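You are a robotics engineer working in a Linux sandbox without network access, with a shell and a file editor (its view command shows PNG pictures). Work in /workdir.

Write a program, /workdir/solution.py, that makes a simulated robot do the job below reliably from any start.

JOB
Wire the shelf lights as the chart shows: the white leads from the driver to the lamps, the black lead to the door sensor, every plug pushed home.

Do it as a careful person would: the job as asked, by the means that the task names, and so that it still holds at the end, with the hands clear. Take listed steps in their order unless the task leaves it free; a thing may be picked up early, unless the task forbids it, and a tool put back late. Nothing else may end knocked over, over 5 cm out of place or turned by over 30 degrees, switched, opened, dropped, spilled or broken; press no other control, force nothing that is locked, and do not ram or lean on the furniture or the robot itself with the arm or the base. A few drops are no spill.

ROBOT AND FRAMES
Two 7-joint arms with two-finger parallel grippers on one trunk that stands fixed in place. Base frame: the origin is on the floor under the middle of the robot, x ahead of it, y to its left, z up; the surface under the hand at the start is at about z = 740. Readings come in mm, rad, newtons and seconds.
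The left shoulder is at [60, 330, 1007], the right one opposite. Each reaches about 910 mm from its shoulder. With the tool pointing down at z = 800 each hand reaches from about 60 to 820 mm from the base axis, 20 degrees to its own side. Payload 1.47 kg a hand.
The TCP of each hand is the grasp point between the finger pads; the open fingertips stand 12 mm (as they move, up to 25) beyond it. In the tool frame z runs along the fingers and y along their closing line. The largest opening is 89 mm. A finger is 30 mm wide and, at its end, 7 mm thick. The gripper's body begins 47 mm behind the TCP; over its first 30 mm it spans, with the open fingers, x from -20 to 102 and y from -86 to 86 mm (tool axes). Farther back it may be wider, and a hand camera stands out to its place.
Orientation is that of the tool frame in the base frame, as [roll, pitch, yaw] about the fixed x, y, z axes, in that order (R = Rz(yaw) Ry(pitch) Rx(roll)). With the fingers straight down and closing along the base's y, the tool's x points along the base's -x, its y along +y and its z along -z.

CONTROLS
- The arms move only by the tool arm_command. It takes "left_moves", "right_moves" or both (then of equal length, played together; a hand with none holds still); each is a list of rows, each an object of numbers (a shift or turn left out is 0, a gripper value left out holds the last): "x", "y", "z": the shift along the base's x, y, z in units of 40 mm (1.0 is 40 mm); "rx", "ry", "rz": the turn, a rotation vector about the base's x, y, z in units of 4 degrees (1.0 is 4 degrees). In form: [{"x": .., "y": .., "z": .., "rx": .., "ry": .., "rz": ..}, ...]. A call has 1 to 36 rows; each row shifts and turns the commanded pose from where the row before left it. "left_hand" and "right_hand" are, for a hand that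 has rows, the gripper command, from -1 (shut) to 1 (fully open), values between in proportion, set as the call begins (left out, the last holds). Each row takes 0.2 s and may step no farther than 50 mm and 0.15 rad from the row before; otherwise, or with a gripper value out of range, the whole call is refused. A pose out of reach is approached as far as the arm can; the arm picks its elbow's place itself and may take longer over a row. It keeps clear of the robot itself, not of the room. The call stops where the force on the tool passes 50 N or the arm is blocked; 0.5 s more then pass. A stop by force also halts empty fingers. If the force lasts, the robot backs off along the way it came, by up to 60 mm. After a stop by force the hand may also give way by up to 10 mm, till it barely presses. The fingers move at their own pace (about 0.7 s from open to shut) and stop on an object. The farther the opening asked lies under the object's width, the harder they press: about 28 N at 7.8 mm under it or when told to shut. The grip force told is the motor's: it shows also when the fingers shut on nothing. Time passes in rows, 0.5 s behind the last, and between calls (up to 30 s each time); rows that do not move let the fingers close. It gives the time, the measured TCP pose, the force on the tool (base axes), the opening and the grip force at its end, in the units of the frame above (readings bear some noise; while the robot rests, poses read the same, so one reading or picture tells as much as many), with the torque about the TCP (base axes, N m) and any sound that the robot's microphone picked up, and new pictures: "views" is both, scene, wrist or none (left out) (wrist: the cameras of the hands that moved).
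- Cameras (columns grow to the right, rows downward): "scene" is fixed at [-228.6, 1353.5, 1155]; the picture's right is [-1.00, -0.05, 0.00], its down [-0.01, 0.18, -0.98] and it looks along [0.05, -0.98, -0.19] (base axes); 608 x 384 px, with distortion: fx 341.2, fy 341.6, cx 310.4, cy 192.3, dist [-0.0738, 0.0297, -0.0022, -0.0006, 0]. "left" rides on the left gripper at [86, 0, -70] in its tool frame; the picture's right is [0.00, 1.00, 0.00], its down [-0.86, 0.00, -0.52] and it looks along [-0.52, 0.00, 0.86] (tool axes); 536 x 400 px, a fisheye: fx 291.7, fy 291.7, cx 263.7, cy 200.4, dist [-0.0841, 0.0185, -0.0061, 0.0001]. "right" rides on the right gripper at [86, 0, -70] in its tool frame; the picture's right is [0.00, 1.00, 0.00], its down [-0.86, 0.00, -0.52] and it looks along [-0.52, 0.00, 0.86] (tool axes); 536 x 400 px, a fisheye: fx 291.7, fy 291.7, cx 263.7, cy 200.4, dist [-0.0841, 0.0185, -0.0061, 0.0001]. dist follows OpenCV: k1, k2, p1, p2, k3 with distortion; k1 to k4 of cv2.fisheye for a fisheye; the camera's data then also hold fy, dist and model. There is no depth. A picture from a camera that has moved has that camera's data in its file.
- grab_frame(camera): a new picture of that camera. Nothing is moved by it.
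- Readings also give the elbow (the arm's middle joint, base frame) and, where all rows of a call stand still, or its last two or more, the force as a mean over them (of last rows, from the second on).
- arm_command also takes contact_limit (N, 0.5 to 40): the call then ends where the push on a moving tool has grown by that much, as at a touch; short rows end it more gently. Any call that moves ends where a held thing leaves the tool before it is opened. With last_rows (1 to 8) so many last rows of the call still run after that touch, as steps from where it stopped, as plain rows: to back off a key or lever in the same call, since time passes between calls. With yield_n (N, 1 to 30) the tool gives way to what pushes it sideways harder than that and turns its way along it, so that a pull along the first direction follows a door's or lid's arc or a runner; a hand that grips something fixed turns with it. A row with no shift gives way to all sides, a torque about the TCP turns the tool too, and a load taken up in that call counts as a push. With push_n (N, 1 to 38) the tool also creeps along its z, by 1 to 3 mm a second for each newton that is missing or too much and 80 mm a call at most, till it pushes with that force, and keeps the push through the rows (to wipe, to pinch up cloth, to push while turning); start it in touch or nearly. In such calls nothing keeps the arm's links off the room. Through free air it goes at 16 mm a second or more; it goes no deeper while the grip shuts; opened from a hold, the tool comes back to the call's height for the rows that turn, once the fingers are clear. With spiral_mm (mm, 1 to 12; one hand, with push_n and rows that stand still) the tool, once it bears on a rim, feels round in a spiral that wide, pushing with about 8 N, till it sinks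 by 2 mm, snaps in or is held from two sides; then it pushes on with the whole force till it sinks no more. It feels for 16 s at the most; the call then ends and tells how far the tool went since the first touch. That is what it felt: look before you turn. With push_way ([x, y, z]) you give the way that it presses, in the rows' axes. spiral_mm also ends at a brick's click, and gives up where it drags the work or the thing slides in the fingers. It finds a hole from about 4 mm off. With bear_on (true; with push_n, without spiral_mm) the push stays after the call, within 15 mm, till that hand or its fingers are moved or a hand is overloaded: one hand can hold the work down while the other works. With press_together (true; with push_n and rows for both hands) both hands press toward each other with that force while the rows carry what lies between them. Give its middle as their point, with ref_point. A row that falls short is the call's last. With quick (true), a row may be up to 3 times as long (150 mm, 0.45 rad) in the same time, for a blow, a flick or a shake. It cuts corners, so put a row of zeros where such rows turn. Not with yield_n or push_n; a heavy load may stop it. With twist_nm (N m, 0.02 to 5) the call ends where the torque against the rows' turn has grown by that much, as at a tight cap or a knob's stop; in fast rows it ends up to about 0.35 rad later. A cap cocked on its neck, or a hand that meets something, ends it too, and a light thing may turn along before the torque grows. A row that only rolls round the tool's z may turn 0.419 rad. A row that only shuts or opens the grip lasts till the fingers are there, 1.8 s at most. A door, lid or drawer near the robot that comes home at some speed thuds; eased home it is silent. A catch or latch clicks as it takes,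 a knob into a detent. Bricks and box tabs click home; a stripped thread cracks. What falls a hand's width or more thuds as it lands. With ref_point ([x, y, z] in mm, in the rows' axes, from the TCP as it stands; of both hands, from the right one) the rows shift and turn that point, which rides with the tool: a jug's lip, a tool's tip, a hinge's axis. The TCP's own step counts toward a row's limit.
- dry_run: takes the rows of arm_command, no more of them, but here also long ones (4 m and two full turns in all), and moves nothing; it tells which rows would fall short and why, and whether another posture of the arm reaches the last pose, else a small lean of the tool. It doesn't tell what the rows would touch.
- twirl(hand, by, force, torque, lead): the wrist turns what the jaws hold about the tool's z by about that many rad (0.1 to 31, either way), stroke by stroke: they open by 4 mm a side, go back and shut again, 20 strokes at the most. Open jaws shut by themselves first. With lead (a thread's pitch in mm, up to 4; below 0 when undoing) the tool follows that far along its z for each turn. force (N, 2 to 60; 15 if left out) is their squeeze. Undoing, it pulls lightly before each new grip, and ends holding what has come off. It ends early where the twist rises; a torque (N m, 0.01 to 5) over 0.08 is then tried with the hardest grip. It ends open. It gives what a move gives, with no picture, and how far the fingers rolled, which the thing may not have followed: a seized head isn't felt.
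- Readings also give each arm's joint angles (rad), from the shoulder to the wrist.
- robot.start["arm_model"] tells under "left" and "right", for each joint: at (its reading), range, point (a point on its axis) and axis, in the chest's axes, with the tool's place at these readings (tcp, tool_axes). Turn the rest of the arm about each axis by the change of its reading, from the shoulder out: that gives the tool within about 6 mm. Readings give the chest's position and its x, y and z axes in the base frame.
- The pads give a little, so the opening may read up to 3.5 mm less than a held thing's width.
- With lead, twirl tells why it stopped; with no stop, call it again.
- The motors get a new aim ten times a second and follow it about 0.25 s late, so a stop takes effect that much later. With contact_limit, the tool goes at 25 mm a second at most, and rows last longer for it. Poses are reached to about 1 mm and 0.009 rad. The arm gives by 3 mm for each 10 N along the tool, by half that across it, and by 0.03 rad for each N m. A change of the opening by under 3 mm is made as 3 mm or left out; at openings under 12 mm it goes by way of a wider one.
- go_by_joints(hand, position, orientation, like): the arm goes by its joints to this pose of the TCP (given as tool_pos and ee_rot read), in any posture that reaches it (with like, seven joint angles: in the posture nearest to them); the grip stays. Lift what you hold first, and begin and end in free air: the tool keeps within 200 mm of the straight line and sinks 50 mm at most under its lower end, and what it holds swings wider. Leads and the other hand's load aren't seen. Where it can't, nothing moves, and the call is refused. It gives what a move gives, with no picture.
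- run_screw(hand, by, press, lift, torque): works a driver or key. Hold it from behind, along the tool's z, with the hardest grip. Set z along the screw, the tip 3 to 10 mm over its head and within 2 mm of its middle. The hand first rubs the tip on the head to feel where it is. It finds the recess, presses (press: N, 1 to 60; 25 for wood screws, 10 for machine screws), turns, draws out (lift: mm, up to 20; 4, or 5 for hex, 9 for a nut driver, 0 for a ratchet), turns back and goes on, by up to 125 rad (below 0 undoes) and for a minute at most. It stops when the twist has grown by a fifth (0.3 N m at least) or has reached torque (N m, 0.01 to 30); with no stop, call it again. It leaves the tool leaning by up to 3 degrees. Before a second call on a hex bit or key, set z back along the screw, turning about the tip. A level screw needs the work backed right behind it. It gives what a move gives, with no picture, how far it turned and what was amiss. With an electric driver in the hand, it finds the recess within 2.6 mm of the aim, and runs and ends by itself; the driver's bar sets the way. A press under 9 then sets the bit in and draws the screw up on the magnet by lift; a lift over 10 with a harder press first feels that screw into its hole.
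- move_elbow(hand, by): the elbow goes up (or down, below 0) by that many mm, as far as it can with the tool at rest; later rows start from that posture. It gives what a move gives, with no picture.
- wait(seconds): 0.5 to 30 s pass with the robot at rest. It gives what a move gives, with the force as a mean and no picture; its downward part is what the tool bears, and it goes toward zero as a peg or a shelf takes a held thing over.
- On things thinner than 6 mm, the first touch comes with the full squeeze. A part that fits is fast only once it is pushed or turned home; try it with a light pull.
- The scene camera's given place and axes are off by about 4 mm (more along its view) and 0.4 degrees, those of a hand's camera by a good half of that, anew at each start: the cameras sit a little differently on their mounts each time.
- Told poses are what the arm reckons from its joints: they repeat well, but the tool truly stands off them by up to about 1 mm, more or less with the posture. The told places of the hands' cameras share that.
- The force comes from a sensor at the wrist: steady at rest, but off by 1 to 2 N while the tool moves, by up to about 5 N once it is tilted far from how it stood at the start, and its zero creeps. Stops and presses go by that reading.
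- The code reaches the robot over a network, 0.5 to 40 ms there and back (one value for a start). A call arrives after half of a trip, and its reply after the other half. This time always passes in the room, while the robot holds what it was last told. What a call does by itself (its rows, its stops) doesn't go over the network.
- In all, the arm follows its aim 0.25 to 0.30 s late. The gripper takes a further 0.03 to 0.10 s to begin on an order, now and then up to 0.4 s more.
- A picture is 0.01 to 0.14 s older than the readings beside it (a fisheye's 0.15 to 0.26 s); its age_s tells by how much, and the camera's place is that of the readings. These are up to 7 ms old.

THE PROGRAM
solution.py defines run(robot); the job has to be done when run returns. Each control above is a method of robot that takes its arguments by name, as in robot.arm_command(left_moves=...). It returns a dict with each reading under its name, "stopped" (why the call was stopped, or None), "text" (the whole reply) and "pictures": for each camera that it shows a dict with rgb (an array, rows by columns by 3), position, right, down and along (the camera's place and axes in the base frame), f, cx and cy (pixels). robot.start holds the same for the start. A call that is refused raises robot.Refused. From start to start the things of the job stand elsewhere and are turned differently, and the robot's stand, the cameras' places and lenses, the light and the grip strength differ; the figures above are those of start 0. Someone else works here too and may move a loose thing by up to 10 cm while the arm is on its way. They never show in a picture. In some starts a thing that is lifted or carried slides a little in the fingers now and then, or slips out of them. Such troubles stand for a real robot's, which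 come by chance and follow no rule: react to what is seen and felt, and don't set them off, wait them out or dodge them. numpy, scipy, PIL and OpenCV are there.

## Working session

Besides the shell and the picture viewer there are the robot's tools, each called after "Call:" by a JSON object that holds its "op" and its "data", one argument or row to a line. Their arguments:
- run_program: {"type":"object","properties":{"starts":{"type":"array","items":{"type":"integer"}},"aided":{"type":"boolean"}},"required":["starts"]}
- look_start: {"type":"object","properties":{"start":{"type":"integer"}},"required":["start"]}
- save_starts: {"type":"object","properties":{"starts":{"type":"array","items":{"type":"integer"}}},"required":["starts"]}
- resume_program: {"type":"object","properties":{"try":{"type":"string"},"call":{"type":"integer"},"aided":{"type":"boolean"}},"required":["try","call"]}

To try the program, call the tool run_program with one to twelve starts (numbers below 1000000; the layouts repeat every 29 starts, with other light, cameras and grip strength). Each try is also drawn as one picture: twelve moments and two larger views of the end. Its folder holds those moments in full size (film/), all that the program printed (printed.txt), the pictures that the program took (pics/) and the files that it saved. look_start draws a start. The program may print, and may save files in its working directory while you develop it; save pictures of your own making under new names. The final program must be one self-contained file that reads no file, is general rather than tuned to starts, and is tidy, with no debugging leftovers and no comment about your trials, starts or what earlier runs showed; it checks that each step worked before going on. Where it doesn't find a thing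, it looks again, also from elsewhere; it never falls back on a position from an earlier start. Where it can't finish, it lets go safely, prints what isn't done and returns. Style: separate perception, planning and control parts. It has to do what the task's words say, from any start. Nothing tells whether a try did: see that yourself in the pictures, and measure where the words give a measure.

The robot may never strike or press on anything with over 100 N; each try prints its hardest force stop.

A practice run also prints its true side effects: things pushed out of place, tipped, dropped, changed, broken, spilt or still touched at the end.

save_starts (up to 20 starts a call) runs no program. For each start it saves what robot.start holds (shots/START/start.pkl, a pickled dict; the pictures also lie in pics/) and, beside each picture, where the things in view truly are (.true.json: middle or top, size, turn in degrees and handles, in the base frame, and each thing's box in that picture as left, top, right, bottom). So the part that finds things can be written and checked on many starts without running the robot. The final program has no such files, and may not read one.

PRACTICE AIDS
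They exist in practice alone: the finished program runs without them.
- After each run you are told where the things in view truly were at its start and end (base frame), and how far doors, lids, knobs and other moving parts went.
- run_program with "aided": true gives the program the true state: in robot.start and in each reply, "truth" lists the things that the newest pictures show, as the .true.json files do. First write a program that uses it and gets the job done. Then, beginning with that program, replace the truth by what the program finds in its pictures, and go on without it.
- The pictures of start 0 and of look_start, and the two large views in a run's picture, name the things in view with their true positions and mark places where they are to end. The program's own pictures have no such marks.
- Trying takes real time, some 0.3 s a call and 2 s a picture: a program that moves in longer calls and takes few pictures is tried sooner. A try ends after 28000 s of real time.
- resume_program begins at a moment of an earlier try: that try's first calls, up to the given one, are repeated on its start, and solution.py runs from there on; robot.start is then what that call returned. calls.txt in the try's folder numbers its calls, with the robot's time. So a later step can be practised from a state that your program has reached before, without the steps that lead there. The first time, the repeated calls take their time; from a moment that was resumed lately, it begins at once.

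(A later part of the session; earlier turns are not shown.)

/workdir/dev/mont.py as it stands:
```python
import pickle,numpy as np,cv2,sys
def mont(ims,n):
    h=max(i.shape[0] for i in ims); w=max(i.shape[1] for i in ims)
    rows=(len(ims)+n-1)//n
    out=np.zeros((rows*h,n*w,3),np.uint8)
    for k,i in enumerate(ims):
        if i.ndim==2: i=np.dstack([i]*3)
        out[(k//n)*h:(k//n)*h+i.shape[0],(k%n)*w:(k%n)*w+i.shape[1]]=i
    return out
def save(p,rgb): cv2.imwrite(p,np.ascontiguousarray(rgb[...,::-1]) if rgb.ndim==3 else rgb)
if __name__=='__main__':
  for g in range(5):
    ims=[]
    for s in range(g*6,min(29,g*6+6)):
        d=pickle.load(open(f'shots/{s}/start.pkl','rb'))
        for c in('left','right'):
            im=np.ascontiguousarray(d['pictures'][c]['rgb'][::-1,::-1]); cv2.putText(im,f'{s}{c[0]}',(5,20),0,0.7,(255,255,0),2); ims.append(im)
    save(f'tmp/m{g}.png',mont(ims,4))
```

```bash
cd /workdir; cat src/p2_board.py; cat dev/base.py; cat dev/ex5.py; cat dev/t10.py
```

```text
# =============================================================================
# Perception: lettering, the strip with its sockets, the chart
# =============================================================================

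def letter_shape(ink):
    """Ink cropped to its bounds and brought to one size, and its width over its height."""
    rows, columns = np.nonzero(ink > 0.5)
    ink = ink[rows.min():rows.max() + 1, columns.min():columns.max() + 1].astype(np.float32)
    shape = blur(cv2.resize(ink, (32, 24), interpolation=cv2.INTER_AREA), 1.3)
    shape -= shape.mean()
    return shape / (np.linalg.norm(shape) + 1e-9), ink.shape[1] / ink.shape[0]


def likeness(ink, word):
    """How well the ink (0 to 1 per pixel) reads as this word; 1 at best."""
    if (ink > 0.5).sum() < 10:
        return 0.0
    page = np.zeros((120, 80 * len(word) + 40), np.uint8)
    cv2.putText(page, word, (20, 90), cv2.FONT_HERSHEY_SIMPLEX, 3.0, 1, 13)
    if word == "1":
        cv2.line(page, (35, 90), (70, 90), 1, 13)
    (seen, seen_aspect), (drawn, drawn_aspect) = letter_shape(ink), letter_shape(page)
    return float((seen * drawn).sum() - 0.5 * abs(np.log(seen_aspect / drawn_aspect)))


def ink_of(patch):
    """What stands out from a plain patch, dark or light, scaled from 0 to 1."""
    contrast = np.abs(patch - np.median(patch))
    return np.clip(contrast / (np.percentile(contrast, 97) + 1e-6), 0, 1)


@dataclass
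class Board:
    """The strip that carries the driver, the lamps and the sensor."""
    middle: np.ndarray          # on the table, under the middle of the sockets' face
    heading: float              # the way the plugs go in
    sockets: dict = field(default_factory=dict)

    @property
    def inward(self):
        return direction(self.heading)

    @property
    def leftward(self):
        return direction(self.heading + np.pi / 2)

    def point(self, before, left, rise=0.0):
        return self.middle - before * self.inward + left * self.leftward + rise * UP

    def before(self, point):
        return (self.middle - point) @ self.inward

    def left_of(self, point):
        return (point - self.middle) @ self.leftward


def find_strip(views):
    """The teal strip, roughly, by its front edge; None if it does not show."""
    points = grid((300, -800, TABLE_Z), (2, 0, 0), (0, 2, 0), 230, 800)
    teal = np.zeros(points.shape[:2], bool)
    for view in views:
        rgb, inside = view.warp(points)
        red, green, blue = np.moveaxis(blur(rgb, 1), -1, 0)
        teal |= inside & (np.minimum(green, blue) - red > 0.15 * green + 5)
    teal = ndimage.binary_opening(teal, np.ones((3, 7)))
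    x, y, _ = points[teal.argmax(0), np.arange(teal.shape[1])][teal.any(0)].T
    if len(x) < 250:
        return None

    def off_line(slope):
        return np.abs(x - slope * y - np.median(x - slope * y))

    slope = max(np.arange(-0.4, 0.4, 0.005), key=lambda s: (off_line(s) < 4).sum())
    on_edge, near_edge = off_line(slope) < 4, off_line(slope) < 25
    if on_edge.sum() < 150:
        return None
    slope, offset = np.polyfit(y[on_edge], x[on_edge], 1)
    middle = (y[near_edge].min() + y[near_edge].max()) / 2
    return Board(np.array([offset + slope * middle, middle, TABLE_Z]), -np.arctan(slope))


def socket_sightings(view, board):
    """The sockets in a view from the front: (position, likeness of its label to each name)."""
    step = 0.25
    corner = board.point(0, board.left_of(view.position) + 215, SOCKET_RISE + 36)
    points = grid(corner, -step * UP, -step * board.leftward, 224, 1720)
    grey = view.warp(points)[0].mean(2)
    radius = np.hypot(*np.mgrid[-24:25, -24:25]) * step
    looks = (radius > 3.1, radius > 2.1, (radius > 2.0) & (radius < 3.0))
    match = np.max([cv2.matchTemplate(grey, blur(look.astype(np.float32), 2), cv2.TM_CCOEFF_NORMED)
                    for look in looks], 0)
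    match = np.pad(match, 24)
    match[:104], match[:, :100], match[:, -100:] = 0, 0, 0
    sightings = []
    for row, column in np.argwhere((match > 0.6) & (match == ndimage.maximum_filter(match, 81))):
        middle = row - int(LABEL_RISE / step)
        label = ink_of(grey[middle - 28:middle + 29, column - 90:column + 91]
                       - grey[middle + 30:middle + 42, column - 90:column + 91].mean(0))
        position = view.at_height(points[row, column], TABLE_Z + SOCKET_RISE)
        sightings.append((position, {name: likeness(label, name) for name in PORTS + LOADS}))
    return sightings


def find_sockets(views, strip):
    """The board with all its named sockets, or None if one of them does not show."""
    seen = {name: [] for name in PORTS + LOADS}
    for view in views:
        for position, reading in socket_sightings(view, strip):
            name = max(reading, key=reading.get)
            if reading[name] > 0.3:
                aside = (position - view.position) @ strip.leftward
                seen[name].append((position, 1 / (1 + (aside / 80) ** 2) ** 2))
    if not all(seen.values()):
        return None
    places = {}
    for name, sightings in seen.items():
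        best = max(sightings, key=lambda s: s[1])[0]
        positions, weights = zip(*(s for s in sightings if np.linalg.norm(s[0] - best) < 8))
        places[name] = np.average(positions, 0, weights)
    x, y, _ = np.array(list(places.values())).T
    slope, offset = np.polyfit(y, x, 1)
    if np.abs(x - slope * y - offset).max() > 5 or np.diff(np.sort(y)).min() < 30:
        return None
    middle = (y.min() + y.max()) / 2
    board = Board(np.array([offset + slope * middle, middle, TABLE_Z]), -np.arctan(slope))
    board.sockets = {name: board.point(0, board.left_of(p), SOCKET_RISE) for name, p in places.items()}
    return board


def chart_boxes(view, board):
    """The ink in each grey box of the leaning chart, with the box's (left, top, width, height)."""
    slope_up = board.inward * np.cos(0.95) + UP * np.sin(0.95)
    corner = board.point(-245, board.left_of(view.position) + 480, 133) + 170 * slope_up
    rgb, inside = view.warp(grid(corner, -0.5 * slope_up, -0.5 * board.leftward, 760, 1920))
    grey = blur(rgb.mean(2), 1)
    paper = cv2.morphologyEx(blur(grey, 3), cv2.MORPH_CLOSE, np.ones((111, 111), np.uint8))
    shaded = ((grey < 0.88 * paper) & inside).astype(np.uint8)
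    shaded = cv2.morphologyEx(shaded, cv2.MORPH_OPEN, np.ones((35, 35), np.uint8))
    count, labels, stats, _ = cv2.connectedComponentsWithStats(shaded)
    boxes = []
    for k in range(1, count):
        left, top, width, height, area = stats[k]
        if not (45 < height < 115 and 80 < width < 330 and area > 0.7 * width * height):
            continue
        window = np.s_[top:top + height, left:left + width]
        within = ndimage.distance_transform_edt(np.pad(labels[window] == k, 1))[1:-1, 1:-1] > 8
        dark, fill = np.percentile(grey[window][within], [2, 75])
        if dark < 0.75 * fill:
            ink = np.clip((fill - grey[window]) / (fill - dark), 0, 1) * within
            boxes.append((ink, stats[k, :4]))
    return boxes


def last_letter(ink):
    rows, columns = np.nonzero(ink > 0.5)
    height = np.ptp(rows[columns > columns.max() - 20])
    return ink[:, max(0, columns.max() - int(1.05 * height)):]


def read_chart(view, board):
    """{driver port: load} as the chart in this view shows it; None if it can't be read."""
    boxes = sorted(chart_boxes(view, board), key=lambda box: box[1][1])
    ports = [ink for ink, (_, _, width, height) in boxes if width < 2.1 * height]
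    loads = [last_letter(ink) for ink, (_, _, width, height) in boxes if width >= 2.1 * height]
    if len(ports) != len(PORTS) or len(loads) != len(LOADS):
        return None
    columns = []
    for inks, names, words in ((ports, PORTS, PORTS), (loads, LOADS, [n[-1] for n in LOADS])):
        scores = np.array([[likeness(ink, word) for word in words] for ink in inks])
        rows, chosen = linear_sum_assignment(-scores)
        if (scores[rows, chosen] < np.maximum(0.3, scores.max(1) - 0.1)).any():
            return None
        columns.append([names[k] for k in chosen])
    return dict(zip(*columns))


import numpy as np, cv2, pickle, os, sys
from scipy.spatial.transform import Rotation as Rot
DOWN=np.diag([-1.,1.,-1.])
def ori(yaw=0,pitch=0):
    # yaw about base z (deg); pitch>0: fingers point forward
    return Rot.from_euler('z',yaw,degrees=True).as_matrix()@Rot.from_euler('y',-pitch,degrees=True).as_matrix()@DOWN
class H:
    def __init__(s,robot):
        s.r=robot; s.last=robot.start; s.n=0; s.log=[]
    def pose(s,h): return np.array(s.last[h+'_tool_pos']),Rot.from_euler('xyz',s.last[h+'_ee_rot']).as_matrix()
    def rows(s,h,p,R,step=40,astep=0.12,n=None):
        p0,R0=s.pose(h)
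        d=np.array(p,float)-p0; rv=Rot.from_matrix(R@R0.T).as_rotvec() if R is not None else np.zeros(3)
        n=n or max(1,int(np.ceil(max(np.linalg.norm(d)/step,np.linalg.norm(rv)/astep))))
        d=d/n/40; rv=np.degrees(rv)/n/4
        return [dict(x=d[0],y=d[1],z=d[2],rx=rv[0],ry=rv[1],rz=rv[2]) for _ in range(n)]
    def cmd(s,tag,**k):
        s.last=s.r.arm_command(**k); s.rec(tag); return s.last
    def rec(s,tag):
        s.n+=1
        s.log.append((tag,s.last)); pickle.dump(s.log,open('log.pkl','wb'))
    def go(s,h,p,R=None,grip=None,views='none',step=40,hold=1,tag='',**k):
        k[h+'_moves']=s.rows(h,p,R,step)+[{'x':0}]*hold
        if grip is not None: k[h+'_hand']=grip
        if views!='none': k['views']=views
        return s.cmd(f'{tag} go {h} {np.round(p,1)}',**k)
    def turn(s,h,deg,**k):
        n=int(np.ceil(abs(deg)/8)); k[h+'_moves']=[dict(rz=deg/n/4)]*n
        return s.cmd(f'turn {h} {deg}',**k)
    def rel(s,h,d,n=1,tag='',hold=0,**k):
        k[h+'_moves']=[dict(x=d[0]/n/40,y=d[1]/n/40,z=d[2]/n/40)]*n+[{'x':0}]*hold
        return s.cmd(f'{tag} rel {h} {np.round(d,1)}',**k)
def far(yaw=0,pitch=0):
    return Rot.from_euler('z',yaw,degrees=True).as_matrix()@Rot.from_euler('y',-pitch,degrees=True).as_matrix()@np.diag([1.,-1,-1])
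def G(mm): return mm/89*2-1
def both(h,goals,tag='',step=45,**k):
    n=max(len(h.rows(s,p,R,step,0.14)) for s,(p,R) in goals.items())
    for s,(p,R) in goals.items(): k[s+'_moves']=h.rows(s,p,R,n=n)+[{'x':0}]
    return h.cmd(tag,**k)
def tcp_for(cam,R): return np.array(cam,float)-R@np.array([86,0,-70.])
import time
def run(robot):
    t0=time.time()
    h=H(robot)
    s,o,a,b,_,_=find_strip([Cam(robot.start['pictures'][k]) for k in('left','right')])
    yc=(a+b)/2; fx=o+s*yc
    R=ori(0,25)
    both(h,{'left':(tcp_for([fx-40,yc+140,1080],R),R),'right':(tcp_for([fx-40,yc-140,1080],R),R)},'chart',views='wrist')
    R=ori(0,28)
    both(h,{'left':(tcp_for([fx-130,yc+250,895],R),R),'right':(tcp_for([fx-130,yc-20,895],R),R)},'s1',views='wrist')
    both(h,{'left':(tcp_for([fx-130,yc+30,895],R),R),'right':(tcp_for([fx-130,yc-250,895],R),R)},'s2',views='wrist')
    R=ori(0,0)
    both(h,{'left':([fx-180,yc+200,1000],R),'right':([fx-180,yc-200,1000],R)},'up')
    k={}
    for s,ax in(('left',1),('right',-1)):
        sg=-np.sign(h.last[s+'_joint angles'][6])*ax
        k[s+'_moves']=[dict(rz=sg*180/8/4)]*8
    h.cmd('turn',**k)
    R=far(0,15)
    both(h,{'left':(tcp_for([fx-170,yc+190,1070],R),R),'right':(tcp_for([fx-170,yc-200,1070],R),R)},'over',views='wrist')
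    both(h,{'left':(tcp_for([fx-170,yc+300,1000],R),R),'right':(tcp_for([fx-170,yc-90,1000],R),R)},'over',views='wrist')
    both(h,{'left':(tcp_for([fx-170,yc+100,1000],R),R),'right':(tcp_for([fx-170,yc-290,1000],R),R)},'over',views='wrist')
    h.go('left',[fx-40,yc+190,830],far(),grip=G(30))
    h.rel('left',[0,0,-70],n=20,contact_limit=2,views='wrist',tag='clear')
    h.rel('left',[0,0,70],n=2)
    print(t0,time.time()-t0)
import sys,pickle,glob,time; sys.path.insert(0,'dev')
from mont import *
exec(''.join(open(f).read() for f in sorted(glob.glob('src/p[012]*.py'))))
for R in sorted(glob.glob('runs/008*')):
    log=pickle.load(open(R+'/log.pkl','rb'))
    st=pickle.load(open('shots/%s/start.pkl'%R.split('start')[1],'rb'))
    t=time.time()
    strip=find_strip([View(st['pictures'][h]) for h in SIDES]); print(R,strip)
    sh={h:find_mount_shift([r['pictures'][h] for _,r in log[:3]],log[0][1][h+'_grip_width']) for h in SIDES}
    V=[View(r['pictures'][h],sh[h]) for _,r in log[1:3] for h in SIDES]
    for v in V:
        for p,rd in socket_sightings(v,strip): print('   ',p.round(1),[(k,round(s,2)) for k,s in sorted(rd.items(),key=lambda a:-a[1])[:3]])
    b=find_sockets(V,strip); print(b.middle,b.heading,{k:v.round(1).tolist() for k,v in b.sockets.items()})
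    for h in SIDES:
        v=View(log[0][1]['pictures'][h],sh[h]); print(read_chart(v,b))
        for ink,bx in chart_boxes(v,b): print('    ',bx,[round(likeness(ink,w),2) for w in PORTS],[round(likeness(last_letter(ink),w),2) for w in 'ABCR'])
    print(time.time()-t)
```

View /workdir/start0/pics/000_scene.png

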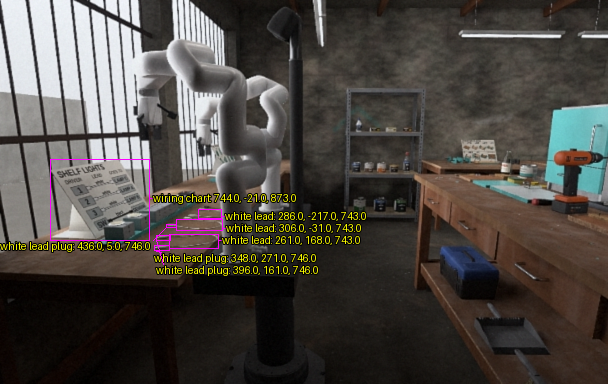

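View /workdir/start0/pics/000_left.png

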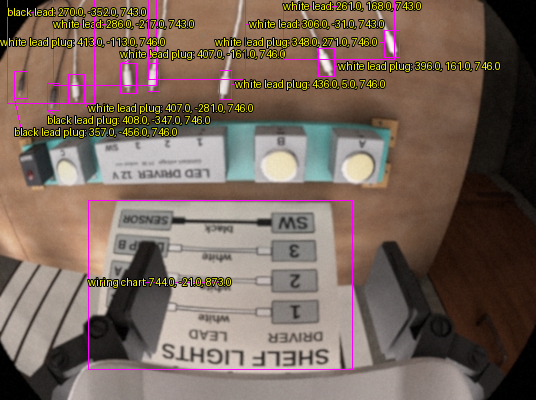

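```bash
cd /workdir; cat dev/showlog.py dev/mont.py dev/brief.py; python dev/showlog.py runs/008_start19 1 3; python dev/brief.py runs/008_start19 | cut -c1-250
```

```text
import sys,pickle,numpy as np,cv2
sys.path.insert(0,'/workdir/dev')
from mont import *
log=pickle.load(open(sys.argv[1]+'/log.pkl','rb'))
sel=[int(a) for a in sys.argv[4:]]
ims=[];sc=float(sys.argv[2])
for i,(tag,r) in enumerate(log):
    if sel and i+1 not in sel: continue
    for c,p in r['pictures'].items():
        if c=='scene': continue
        im=cv2.resize(np.ascontiguousarray(p['rgb'][::-1,::-1]),None,fx=sc,fy=sc,interpolation=cv2.INTER_CUBIC); cv2.putText(im,f'{i+1} {tag}',(5,20),0,0.5,(255,255,0),1); ims.append(im)
save('tmp/v.png',mont(ims,int(sys.argv[3])))
import pickle,numpy as np,cv2,sys
def mont(ims,n):
    h=max(i.shape[0] for i in ims); w=max(i.shape[1] for i in ims)
    rows=(len(ims)+n-1)//n
    out=np.zeros((rows*h,n*w,3),np.uint8)
    for k,i in enumerate(ims):
        if i.ndim==2: i=np.dstack([i]*3)
        out[(k//n)*h:(k//n)*h+i.shape[0],(k%n)*w:(k%n)*w+i.shape[1]]=i
    return out
def save(p,rgb): cv2.imwrite(p,np.ascontiguousarray(rgb[...,::-1]) if rgb.ndim==3 else rgb)
if __name__=='__main__':
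  for g in range(5):
    ims=[]
    for s in range(g*6,min(29,g*6+6)):
        d=pickle.load(open(f'shots/{s}/start.pkl','rb'))
        for c in('left','right'):
            im=np.ascontiguousarray(d['pictures'][c]['rgb'][::-1,::-1]); cv2.putText(im,f'{s}{c[0]}',(5,20),0,0.7,(255,255,0),2); ims.append(im)
    save(f'tmp/m{g}.png',mont(ims,4))
import sys,pickle,numpy as np
log=pickle.load(open(sys.argv[1]+'/log.pkl','rb'))
for i,(tag,r) in enumerate(log):
    h='right' if 'right' in tag else 'left'
    known=('stopped','text','clock','pictures','truth','chest position','chest axes')
    ex={k:v for k,v in r.items() if k not in known and not k.startswith(('left_','right_')) and 'allow' not in k}
    print(i+1,tag,'|',r['clock'],r[h+'_tool_pos'],r[h+'_ee_rot'],'F',r.get(h+'_mean force',r[h+'_wrist_force']),'T',r[h+'_wrist_torque'],'w',r[h+'_grip_width'],r[h+'_gripper_force'],r['stopped'] or '',ex or '', r[h+'_joint angles'] if len(sys.argv)>2 else '')
1 chart | 2.1 [616.1, 191.4, 1052.8] [3.14, 0.437, 3.142] F [0.3, -0.1, -0.4] T [0.01, 0.01, 0.0] w 88.8 0.0   
2 s1 | 4.2 [526.8, 300.8, 873.4] [-3.138, 0.488, -3.14] F [0.3, 0.1, -0.2] T [-0.01, 0.02, -0.01] w 88.8 0.1   
3 s2 | 6.3 [527.7, 81.1, 873.1] [3.135, 0.487, 3.138] F [0.3, 0.0, -0.4] T [0.0, 0.02, -0.01] w 88.8 0.2   
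4 up | 8.4 [368.5, 250.9, 1000.0] [-3.136, 0.004, -3.14] F [0.2, -0.4, -0.3] T [0.07, 0.02, 0.0] w 88.8 0.1   
5 turn | 10.5 [369.0, 250.9, 999.3] [-3.138, 0.003, 0.007] F [-0.1, 0.0, 0.1] T [-0.01, -0.01, -0.01] w 88.8 0.1   
6 over | 11.7 [313.3, 241.7, 980.6] [-3.14, -0.264, -0.007] F [-0.1, -0.2, -0.5] T [0.03, -0.05, 0.0] w 88.8 0.0   
7 over | 13.0 [313.1, 350.2, 910.1] [3.14, -0.258, 0.002] F [0.6, -0.1, 0.0] T [0.02, 0.08, 0.0] w 88.8 0.1   
8 over | 15.6 [314.6, 152.2, 911.1] [3.142, -0.264, -0.002] F [0.1, -0.3, 0.1] T [0.04, 0.02, 0.01] w 88.8 0.0   
9  go left [508.6 241.  830. ] | 18.3 [507.3, 240.0, 829.5] [-3.141, 0.002, 0.0] F [-0.3, -0.3, -0.2] T [0.04, -0.04, -0.01] w 29.6 0.1   
10 clear rel left [  0   0 -70] | 22.1 [507.0, 239.8, 778.9] [-3.141, 0.002, 0.0] F [-0.2, -0.2, 0.9] T [0.02, 0.04, 0.0] w 29.6 0.1 stopped in row 16 (left hand): the force on the tool changed by as much as was asked; the commanded pose now lies on 
11  rel left [ 0  0 70] | 23.8 [508.4, 239.5, 848.5] [3.141, 0.002, 0.0] F [-0.1, 0.2, 0.3] T [-0.03, -0.01, -0.01] w 29.6 0.0   
```

View /workdir/tmp/v.png

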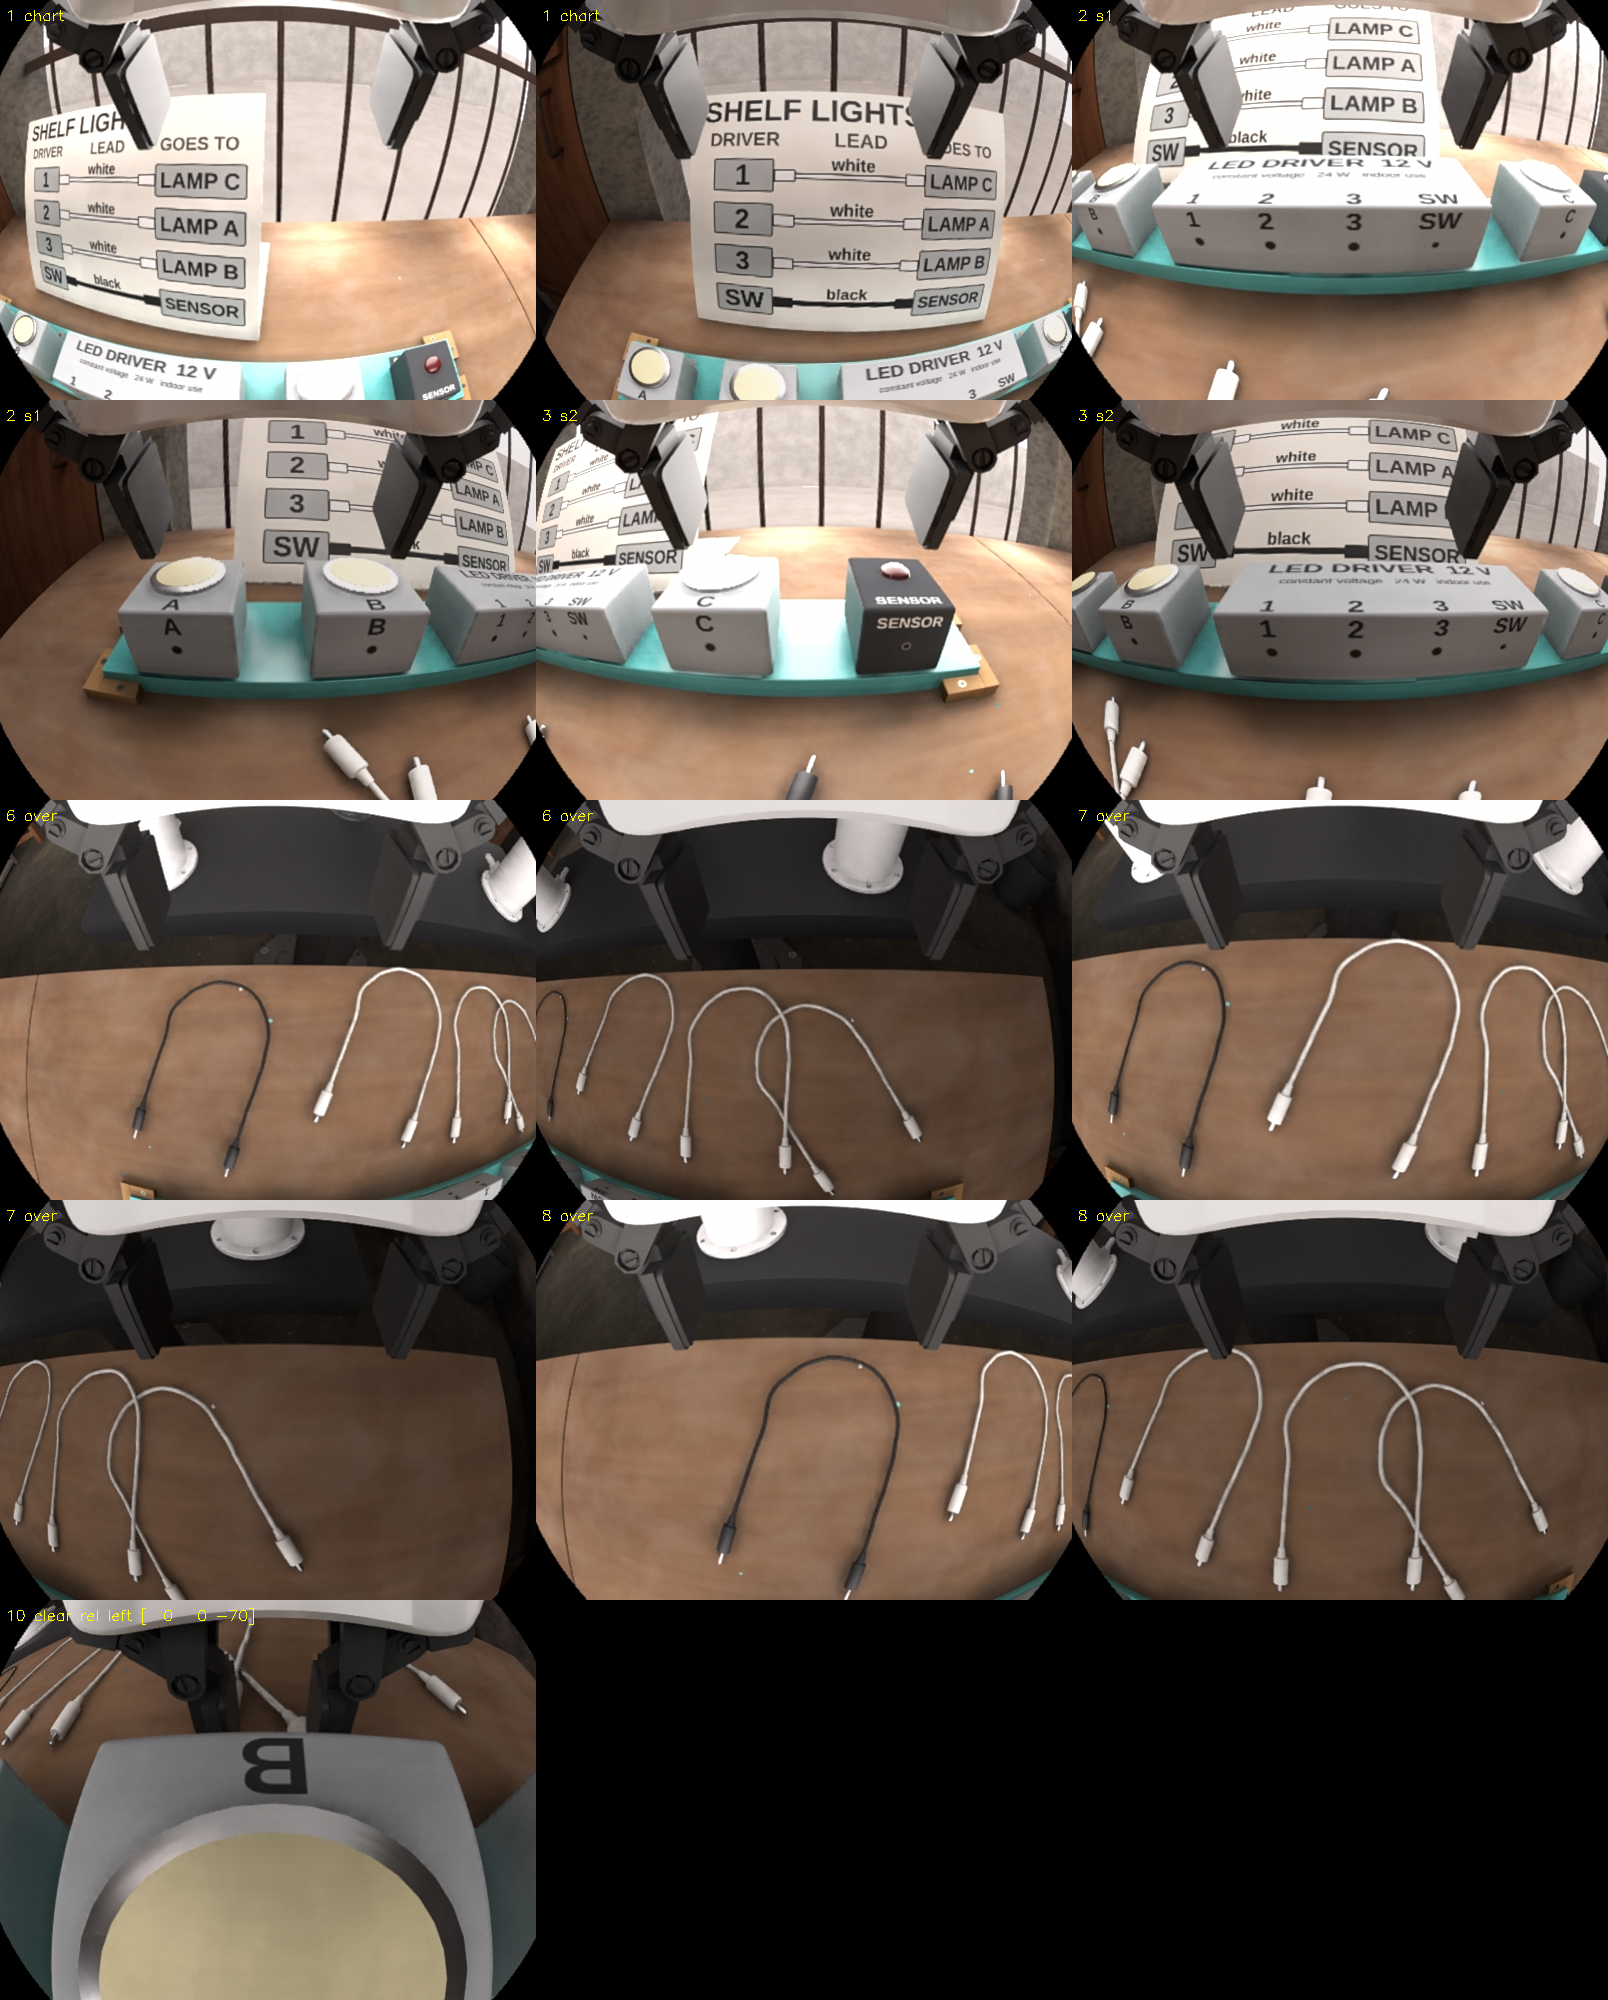

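```bash
cd /workdir; cat shots/19/pics/000_left.true.json | python -c "
import json,sys
d=json.load(sys.stdin)
print(type(d))
for t in (d if isinstance(d,list) else d.get('things',d)): print(t)
"; for r in 005 006 007; do python dev/brief.py runs/${r}_start0 | cut -c1-330; done
```

```text
<class 'dict'>
{'name': 'white lead', 'centre': [317.0, 9.0, 743.0], 'corners': [[249.0, -10.0, 742.0], [385.0, -84.0, 746.0], [431.0, 26.0, 746.0], [274.0, 68.0, 742.0]], 'top_z': 746.0, 'box': [55, 23, 143, 153]}
{'name': 'white lead plug', 'centre': [451.0, 18.0, 746.0], 'size': [13.0, 13.0, 48.0], 'yaw': -113.0, 'tilt': 90, 'foot_top_z': [740.0, 753.0], 'box': [107, 144, 117, 170]}
{'name': 'white lead plug', 'centre': [405.0, -93.0, 746.0], 'size': [13.0, 13.0, 48.0], 'yaw': -113.0, 'tilt': 90, 'foot_top_z': [740.0, 753.0], 'box': [56, 125, 65, 150]}
{'name': 'white lead', 'centre': [361.0, 252.0, 743.0], 'corners': [[288.0, 254.0, 742.0], [335.0, 187.0, 742.0], [476.0, 249.0, 746.0], [417.0, 353.0, 746.0]], 'top_z': 746.0, 'box': [198, 40, 325, 168]}
{'name': 'white lead plug', 'centre': [436.0, 364.0, 746.0], 'size': [13.0, 13.0, 48.0], 'yaw': -60.0, 'tilt': 90, 'foot_top_z': [740.0, 753.0], 'box': [321, 129, 336, 156]}
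{'name': 'white lead plug', 'centre': [495.0, 259.0, 746.0], 'size': [13.0, 13.0, 48.0], 'yaw': -60.0, 'tilt': 90, 'foot_top_z': [740.0, 753.0], 'box': [248, 166, 266, 191]}
{'name': 'white lead', 'centre': [341.0, 161.0, 744.0], 'corners': [[280.0, 200.0, 745.0], [286.0, 119.0, 742.0], [440.0, 97.0, 746.0], [441.0, 217.0, 747.0]], 'top_z': 747.0, 'box': [137, 25, 234, 149]}
{'name': 'white lead plug', 'centre': [463.0, 216.0, 747.0], 'size': [13.0, 13.0, 48.0], 'yaw': -91.0, 'tilt': 88, 'foot_top_z': [739.0, 754.0], 'box': [224, 144, 234, 174]}
{'name': 'white lead plug', 'centre': [462.0, 96.0, 746.0], 'size': [13.0, 13.0, 48.0], 'yaw': -94.0, 'tilt': 90, 'foot_top_z': [740.0, 753.0], 'box': [148, 146, 160, 174]}
{'name': 'black lead', 'centre': [338.0, -217.0, 743.0], 'corners': [[272.0, -243.0, 742.0], [415.0, -303.0, 746.0], [450.0, -189.0, 746.0], [289.0, -163.0, 742.0]], 'top_z': 746.0, 'box': [-7, 61, 55, 171]}
{'name': 'black lead plug', 'centre': [472.0, -195.0, 746.0], 'size': [13.0, 13.0, 52.0], 'yaw': -107.0, 'tilt': 90, 'foot_top_z': [740.0, 753.0], 'box': [33, 163, 41, 185]}
{'name': 'black lead plug', 'centre': [438.0, -310.0, 746.0], 'size': [13.0, 13.0, 52.0], 'yaw': -107.0, 'tilt': 90, 'foot_top_z': [740.0, 753.0], 'box': [2, 152, 10, 174]}
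1  go left [ 380  100 1050] | 1.4 [380.6, 100.0, 1049.6] [3.141, 0.0, 3.141] F [0.3, 0.3, 0.4] T [-0.04, 0.04, 0.02] w 88.7 0.1   
2 turn left 180 | 6.6 [380.1, 100.2, 1049.8] [3.138, 0.001, 0.0] F [0.1, 0.3, -0.1] T [-0.03, 0.0, 0.0] w 88.7 0.0   
3  go left [ 350    0 1030] | 8.1 [349.7, 0.1, 1030.1] [-3.14, -0.262, 0.0] F [0.19, -0.17, -0.06] T [-0.04, 0.03, -0.01] w 88.7 0.1   
4  go left [380 -20 810] | 10.3 [380.8, -21.0, 810.3] [3.14, -0.522, 0.005] F [0.82, 0.1, -0.28] T [-0.01, 0.03, 0.0] w 88.7 0.0   
5  go left [380  80 790] | 12.3 [379.6, 80.3, 789.4] [-3.14, -0.004, 0.002] F [0.02, 0.3, 0.25] T [-0.01, 0.01, 0.0] w 88.7 0.1   
6  go left [380  80 775] | 13.9 [379.9, 80.4, 775.1] [-3.138, -0.002, -0.005] F [0.31, 0.12, -0.1] T [-0.01, 0.03, -0.01] w 0.0 22.4   
7 touch 0 rel left [  0   0 -25] | 15.9 [380.3, 79.8, 764.4] [-3.138, -0.002, -0.007] F [0.4, 0.2, 0.5] T [-0.02, 0.07, 0.01] w 0.0 22.4 stopped in row 7 (left hand): the force on the tool changed by as much as was asked; the commanded pose now lies on the row's line, as far along as the tool got {'stopped in row 7 (left hand)':
8  rel left [0 0 0] | 17.1 [380.2, 79.9, 764.4] [-3.138, -0.002, -0.007] F [0.47, 0.08, 0.41] T [-0.02, 0.07, 0.01] w 0.0 23.1   
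9  go left [380  80 775] | 18.6 [380.4, 80.2, 774.7] [3.136, 0.007, 0.002] F [0.35, 0.38, 0.19] T [-0.03, 0.09, 0.01] w 12.8 0.1   
10 touch 13 rel left [  0   0 -25] | 20.5 [380.4, 80.8, 765.4] [3.137, 0.005, 0.003] F [-0.1, 0.1, 0.9] T [0.03, 0.0, 0.01] w 12.8 0.2 stopped in row 7 (left hand): the force on the tool changed by as much as was asked; the commanded pose now lies on the row's line, as far along as the tool got {'stopped in row 7 (left hand)': "
11  rel left [0 0 0] | 21.7 [379.5, 79.8, 765.2] [3.136, 0.007, 0.002] F [0.12, 0.17, 0.33] T [-0.03, 0.03, 0.01] w 12.8 0.1   
12  go left [380  80 775] | 23.2 [380.2, 80.9, 775.0] [-3.138, -0.002, 0.002] F [0.11, 0.32, 0.35] T [-0.04, 0.06, 0.0] w 22.0 0.1   
13 touch 22 rel left [  0   0 -25] | 25.1 [380.2, 79.8, 765.3] [-3.138, -0.002, 0.002] F [0.2, 0.2, 0.2] T [-0.02, 0.06, 0.0] w 22.0 0.0 stopped in row 7 (left hand): the force on the tool changed by as much as was asked; the commanded pose now lies on the row's line, as far along as the tool got {'stopped in row 7 (left hand)':
14  rel left [0 0 0] | 26.3 [380.3, 80.0, 765.3] [-3.138, -0.002, 0.002] F [0.15, 0.0, 0.2] T [-0.03, 0.06, 0.01] w 22.0 0.3   
15  go left [380  80 775] | 27.9 [380.6, 80.6, 775.1] [-3.138, -0.002, 0.002] F [-0.09, 0.27, 0.18] T [-0.01, 0.0, 0.0] w 30.1 0.0   
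16 touch 30 rel left [  0   0 -25] | 29.7 [380.5, 79.7, 765.1] [-3.138, -0.002, 0.002] F [0.1, 0.3, 0.8] T [-0.01, 0.03, -0.01] w 30.1 0.0 stopped in row 7 (left hand): the force on the tool changed by as much as was asked; the commanded pose now lies on the row's line, as far along as the tool got {'stopped in row 7 (left hand)
17  rel left [0 0 0] | 30.9 [380.5, 79.8, 765.1] [-3.138, -0.002, 0.002] F [0.26, -0.06, 0.54] T [-0.01, 0.04, 0.0] w 30.1 0.1   
18  go left [380  80 775] | 32.5 [379.4, 80.3, 774.7] [3.136, -0.002, -0.003] F [0.27, 0.31, -0.05] T [-0.03, 0.06, 0.01] w 44.8 0.0   
19 touch 45 rel left [  0   0 -25] | 34.5 [379.1, 80.4, 763.8] [3.138, 0.0, -0.003] F [0.3, 0.3, 0.9] T [0.03, 0.09, 0.0] w 45.2 0.1 stopped in row 7 (left hand): the force on the tool changed by as much as was asked; the commanded pose now lies on the row's line, as far along as the tool got {'stopped in row 7 (left hand)': "th
20  rel left [0 0 0] | 35.7 [379.2, 80.4, 763.9] [3.136, -0.002, -0.003] F [0.14, 0.23, 0.98] T [0.03, 0.09, 0.01] w 45.2 0.2   
21  go left [380  80 800] | 36.7 [380.9, 80.3, 799.3] [-3.14, 0.005, -0.002] F [0.3, 0.3, 0.2] T [-0.03, 0.05, 0.0] w 30.1 0.1   
22  go left [431.1   6.  810. ] | 38.2 [430.8, 5.8, 810.2] [-3.14, 0.0, -0.19] F [0.69, 0.12, -0.14] T [-0.04, 0.05, 0.01] w 30.1 0.0   
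23  go left [431.1   6.  775. ] | 39.4 [430.8, 6.1, 775.0] [-3.142, 0.0, -0.19] F [0.57, 0.07, -0.56] T [-0.02, 0.03, 0.01] w 30.1 0.0   
24 touch rel left [  0   0 -25] | 41.4 [430.6, 6.1, 764.8] [-3.142, 0.0, -0.19] F [0.4, 0.3, 0.6] T [-0.02, 0.05, 0.01] w 30.1 0.1 stopped in row 7 (left hand): the force on the tool changed by as much as was asked; the commanded pose now lies on the row's line, as far along as the tool got {'stopped in row 7 (left hand)': "the 
25  rel left [0 0 3] | 42.4 [430.6, 5.9, 768.0] [-3.142, 0.0, -0.19] F [0.1, 0.2, -0.1] T [-0.02, 0.02, 0.0] w 30.1 0.1   
1  rel left [ 0  0 -2] | 43.3 [430.6, 5.9, 765.9] [-3.141, 0.0, -0.19] F [0.5, 0.7, -0.3] T [-0.09, 0.08, 0.0] w 30.1 0.0   
2 close rel left [0 0 0] | 45.1 [430.6, 5.9, 765.9] [-3.141, 0.0, -0.19] F [0.43, 0.78, -0.28] T [-0.11, 0.07, 0.0] w 12.8 28.0   
3 lift rel left [ 0  0 34] | 46.7 [430.6, 6.1, 799.8] [-3.14, 0.0, -0.19] F [0.29, 0.65, -0.31] T [-0.07, 0.06, 0.0] w 12.8 27.2   
4  go left [455.  -23.4 799.5] | 48.1 [455.6, -23.3, 799.3] [3.136, -0.007, -0.003] F [0.42, 0.32, -0.34] T [-0.05, 0.01, 0.01] w 12.8 27.9   
5  go right [ 450 -200  900] | 50.9 [449.9, -200.2, 899.9] [-3.14, -0.002, -2.616] F [-0.3, 0.4, -0.2] T [-0.05, -0.05, -0.01] w 88.7 0.1   
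6  go right [ 450 -160  830] | 54.0 [449.9, -159.6, 830.9] [3.138, 0.353, -1.925] F [-0.22, 0.12, -0.08] T [-0.03, -0.03, -0.01] w 88.7 0.1   
7  go left [467.  -23.4 799.5] | 55.2 [466.5, -23.5, 799.3] [-3.14, 0.004, 0.005] F [0.47, 0.28, -0.18] T [-0.04, 0.04, 0.0] w 12.8 27.8   
8  rel right [0 0 0] | 56.0 [449.9, -159.6, 830.8] [3.138, 0.353, -1.925] F [-0.03, -0.01, -0.11] T [0.0, -0.03, 0.0] w 88.7 0.1   
9  rel left [1 0 0] | 57.2 [467.2, -23.4, 799.3] [-3.14, 0.004, 0.005] F [0.28, 0.38, -0.29] T [-0.03, 0.04, 0.0] w 12.8 28.0   
10  rel left [1 0 0] | 58.4 [468.3, -23.3, 800.4] [-3.14, 0.004, 0.005] F [0.28, 0.16, -0.44] T [-0.01, 0.05, 0.0] w 12.8 27.9   
11  rel left [1 0 0] | 59.5 [469.7, -23.7, 800.0] [-3.14, 0.004, 0.005] F [0.3, 0.32, -0.2] T [-0.04, 0.05, 0.0] w 12.8 27.9   
12  rel left [1 0 0] | 60.7 [470.9, -23.3, 799.9] [-3.14, 0.004, 0.005] F [0.36, 0.21, -0.01] T [-0.01, 0.06, 0.01] w 12.8 27.8   
13  rel left [1 0 0] | 61.9 [471.4, -23.5, 800.0] [-3.14, 0.004, 0.004] F [-1.12, -0.06, 0.35] T [-0.01, 0.04, -0.01] w 12.8 28.2   
14  rel left [1 0 0] | 63.0 [471.4, -23.6, 800.0] [-3.14, 0.005, 0.004] F [-2.64, 0.27, 0.84] T [0.0, 0.04, 0.01] w 12.8 27.8   
15  rel left [1 0 0] | 64.2 [471.5, -23.9, 800.0] [-3.138, 0.005, 0.004] F [-4.0, 0.45, 1.3] T [0.0, 0.05, 0.01] w 12.8 28.6   
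16  rel left [1 0 0] | 65.4 [471.5, -23.9, 800.1] [-3.138, 0.007, 0.003] F [-5.89, 1.4, 2.31] T [0.01, 0.07, 0.04] w 12.8 27.7   
17  rel left [1 0 0] | 66.6 [471.5, -24.0, 800.1] [-3.136, 0.009, 0.003] F [-7.52, 1.99, 3.04] T [0.03, 0.07, 0.06] w 12.8 28.1   
18  rel left [1 0 0] | 67.7 [471.6, -24.0, 800.1] [-3.136, 0.011, 0.003] F [-9.12, 2.47, 3.75] T [0.04, 0.1, 0.06] w 12.8 28.0   
19  rel left [1 0 0] | 68.9 [471.6, -24.0, 800.2] [-3.134, 0.012, 0.002] F [-10.71, 2.94, 4.46] T [0.05, 0.12, 0.09] w 12.8 28.5   
20  rel left [1 0 0] | 70.1 [471.7, -24.1, 800.2] [-3.135, 0.014, 0.002] F [-12.31, 3.42, 5.09] T [0.05, 0.12, 0.09] w 12.8 27.4   
21  rel left [1 0 0] | 71.2 [471.7, -24.1, 800.2] [-3.133, 0.014, 0.002] F [-14.0, 3.94, 5.74] T [0.05, 0.15, 0.12] w 12.8 27.8   
22  rel left [1 0 0] | 72.4 [471.7, -24.1, 800.3] [-3.133, 0.016, 0.002] F [-15.74, 4.54, 6.37] T [0.06, 0.16, 0.13] w 12.8 28.2   
23  rel left [1 0 0] | 73.6 [471.8, -24.4, 800.3] [-3.131, 0.017, 0.002] F [-17.49, 5.17, 6.98] T [0.11, 0.19, 0.16] w 12.8 28.0   
24  rel left [1 0 0] | 74.8 [471.8, -24.5, 800.2] [-3.131, 0.017, 0.002] F [-19.9, 6.53, 9.41] T [0.12, 0.17, 0.18] w 12.8 28.1   
25  rel left [1 0 0] | 76.0 [471.9, -24.5, 800.3] [-3.129, 0.021, 0.002] F [-21.18, 6.68, 8.37] T [0.13, 0.22, 0.2] w 12.8 28.3   
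26  rel left [1 0 0] | 77.1 [472.3, -24.5, 799.7] [-3.129, 0.023, 0.0] F [-22.51, 7.25, 8.86] T [0.15, 0.27, 0.21] w 12.8 28.4   
27  rel right [0 0 0] | 77.9 [449.4, -159.6, 831.1] [3.138, 0.353, -1.925] F [-0.02, -0.15, -0.05] T [-0.01, -0.02, -0.01] w 88.7 0.0   
28  rel left [0 0 0] | 78.7 [472.3, -24.5, 799.7] [-3.129, 0.023, 0.0] F [-22.63, 7.24, 8.59] T [0.14, 0.26, 0.21] w 12.8 28.3   
1 touch rel left [8 0 0] | 56.7 [471.2, -24.0, 799.9] [-3.14, 0.004, 0.004] F [0.2, 0.2, 0.3] T [-0.05, 0.08, 0.0] w 12.8 27.9 stopped in row 4 (left hand): the force on the tool changed by as much as was asked; the commanded pose now lies on the row's line, as far along as the tool got {'stopped in row 4 (left hand)': "the forc
2 spiral rel left [0 0 0] | 60.5 [481.7, -25.6, 803.0] [-3.115, 0.057, 0.003] F [-8.48, 1.41, 2.03] T [-0.05, 0.0, 0.02] w 12.8 27.7 stopped in row 3 (left hand): it sank and bears again, or is held from two sides; the commanded pose is now the measured one {'the left tool went since the first touch': [10.3, -1.4, 3.3], 'heard':
3  rel left [0 0 0] | 61.7 [481.7, -25.6, 803.0] [-3.114, 0.058, 0.003] F [-0.67, 0.49, -0.25] T [-0.04, 0.0, 0.01] w 12.8 27.8   
4  rel right [0 0 0] | 62.5 [450.0, -159.8, 831.0] [3.138, 0.353, -1.925] F [0.06, -0.01, -0.09] T [0.0, -0.02, 0.0] w 88.7 0.0   
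```

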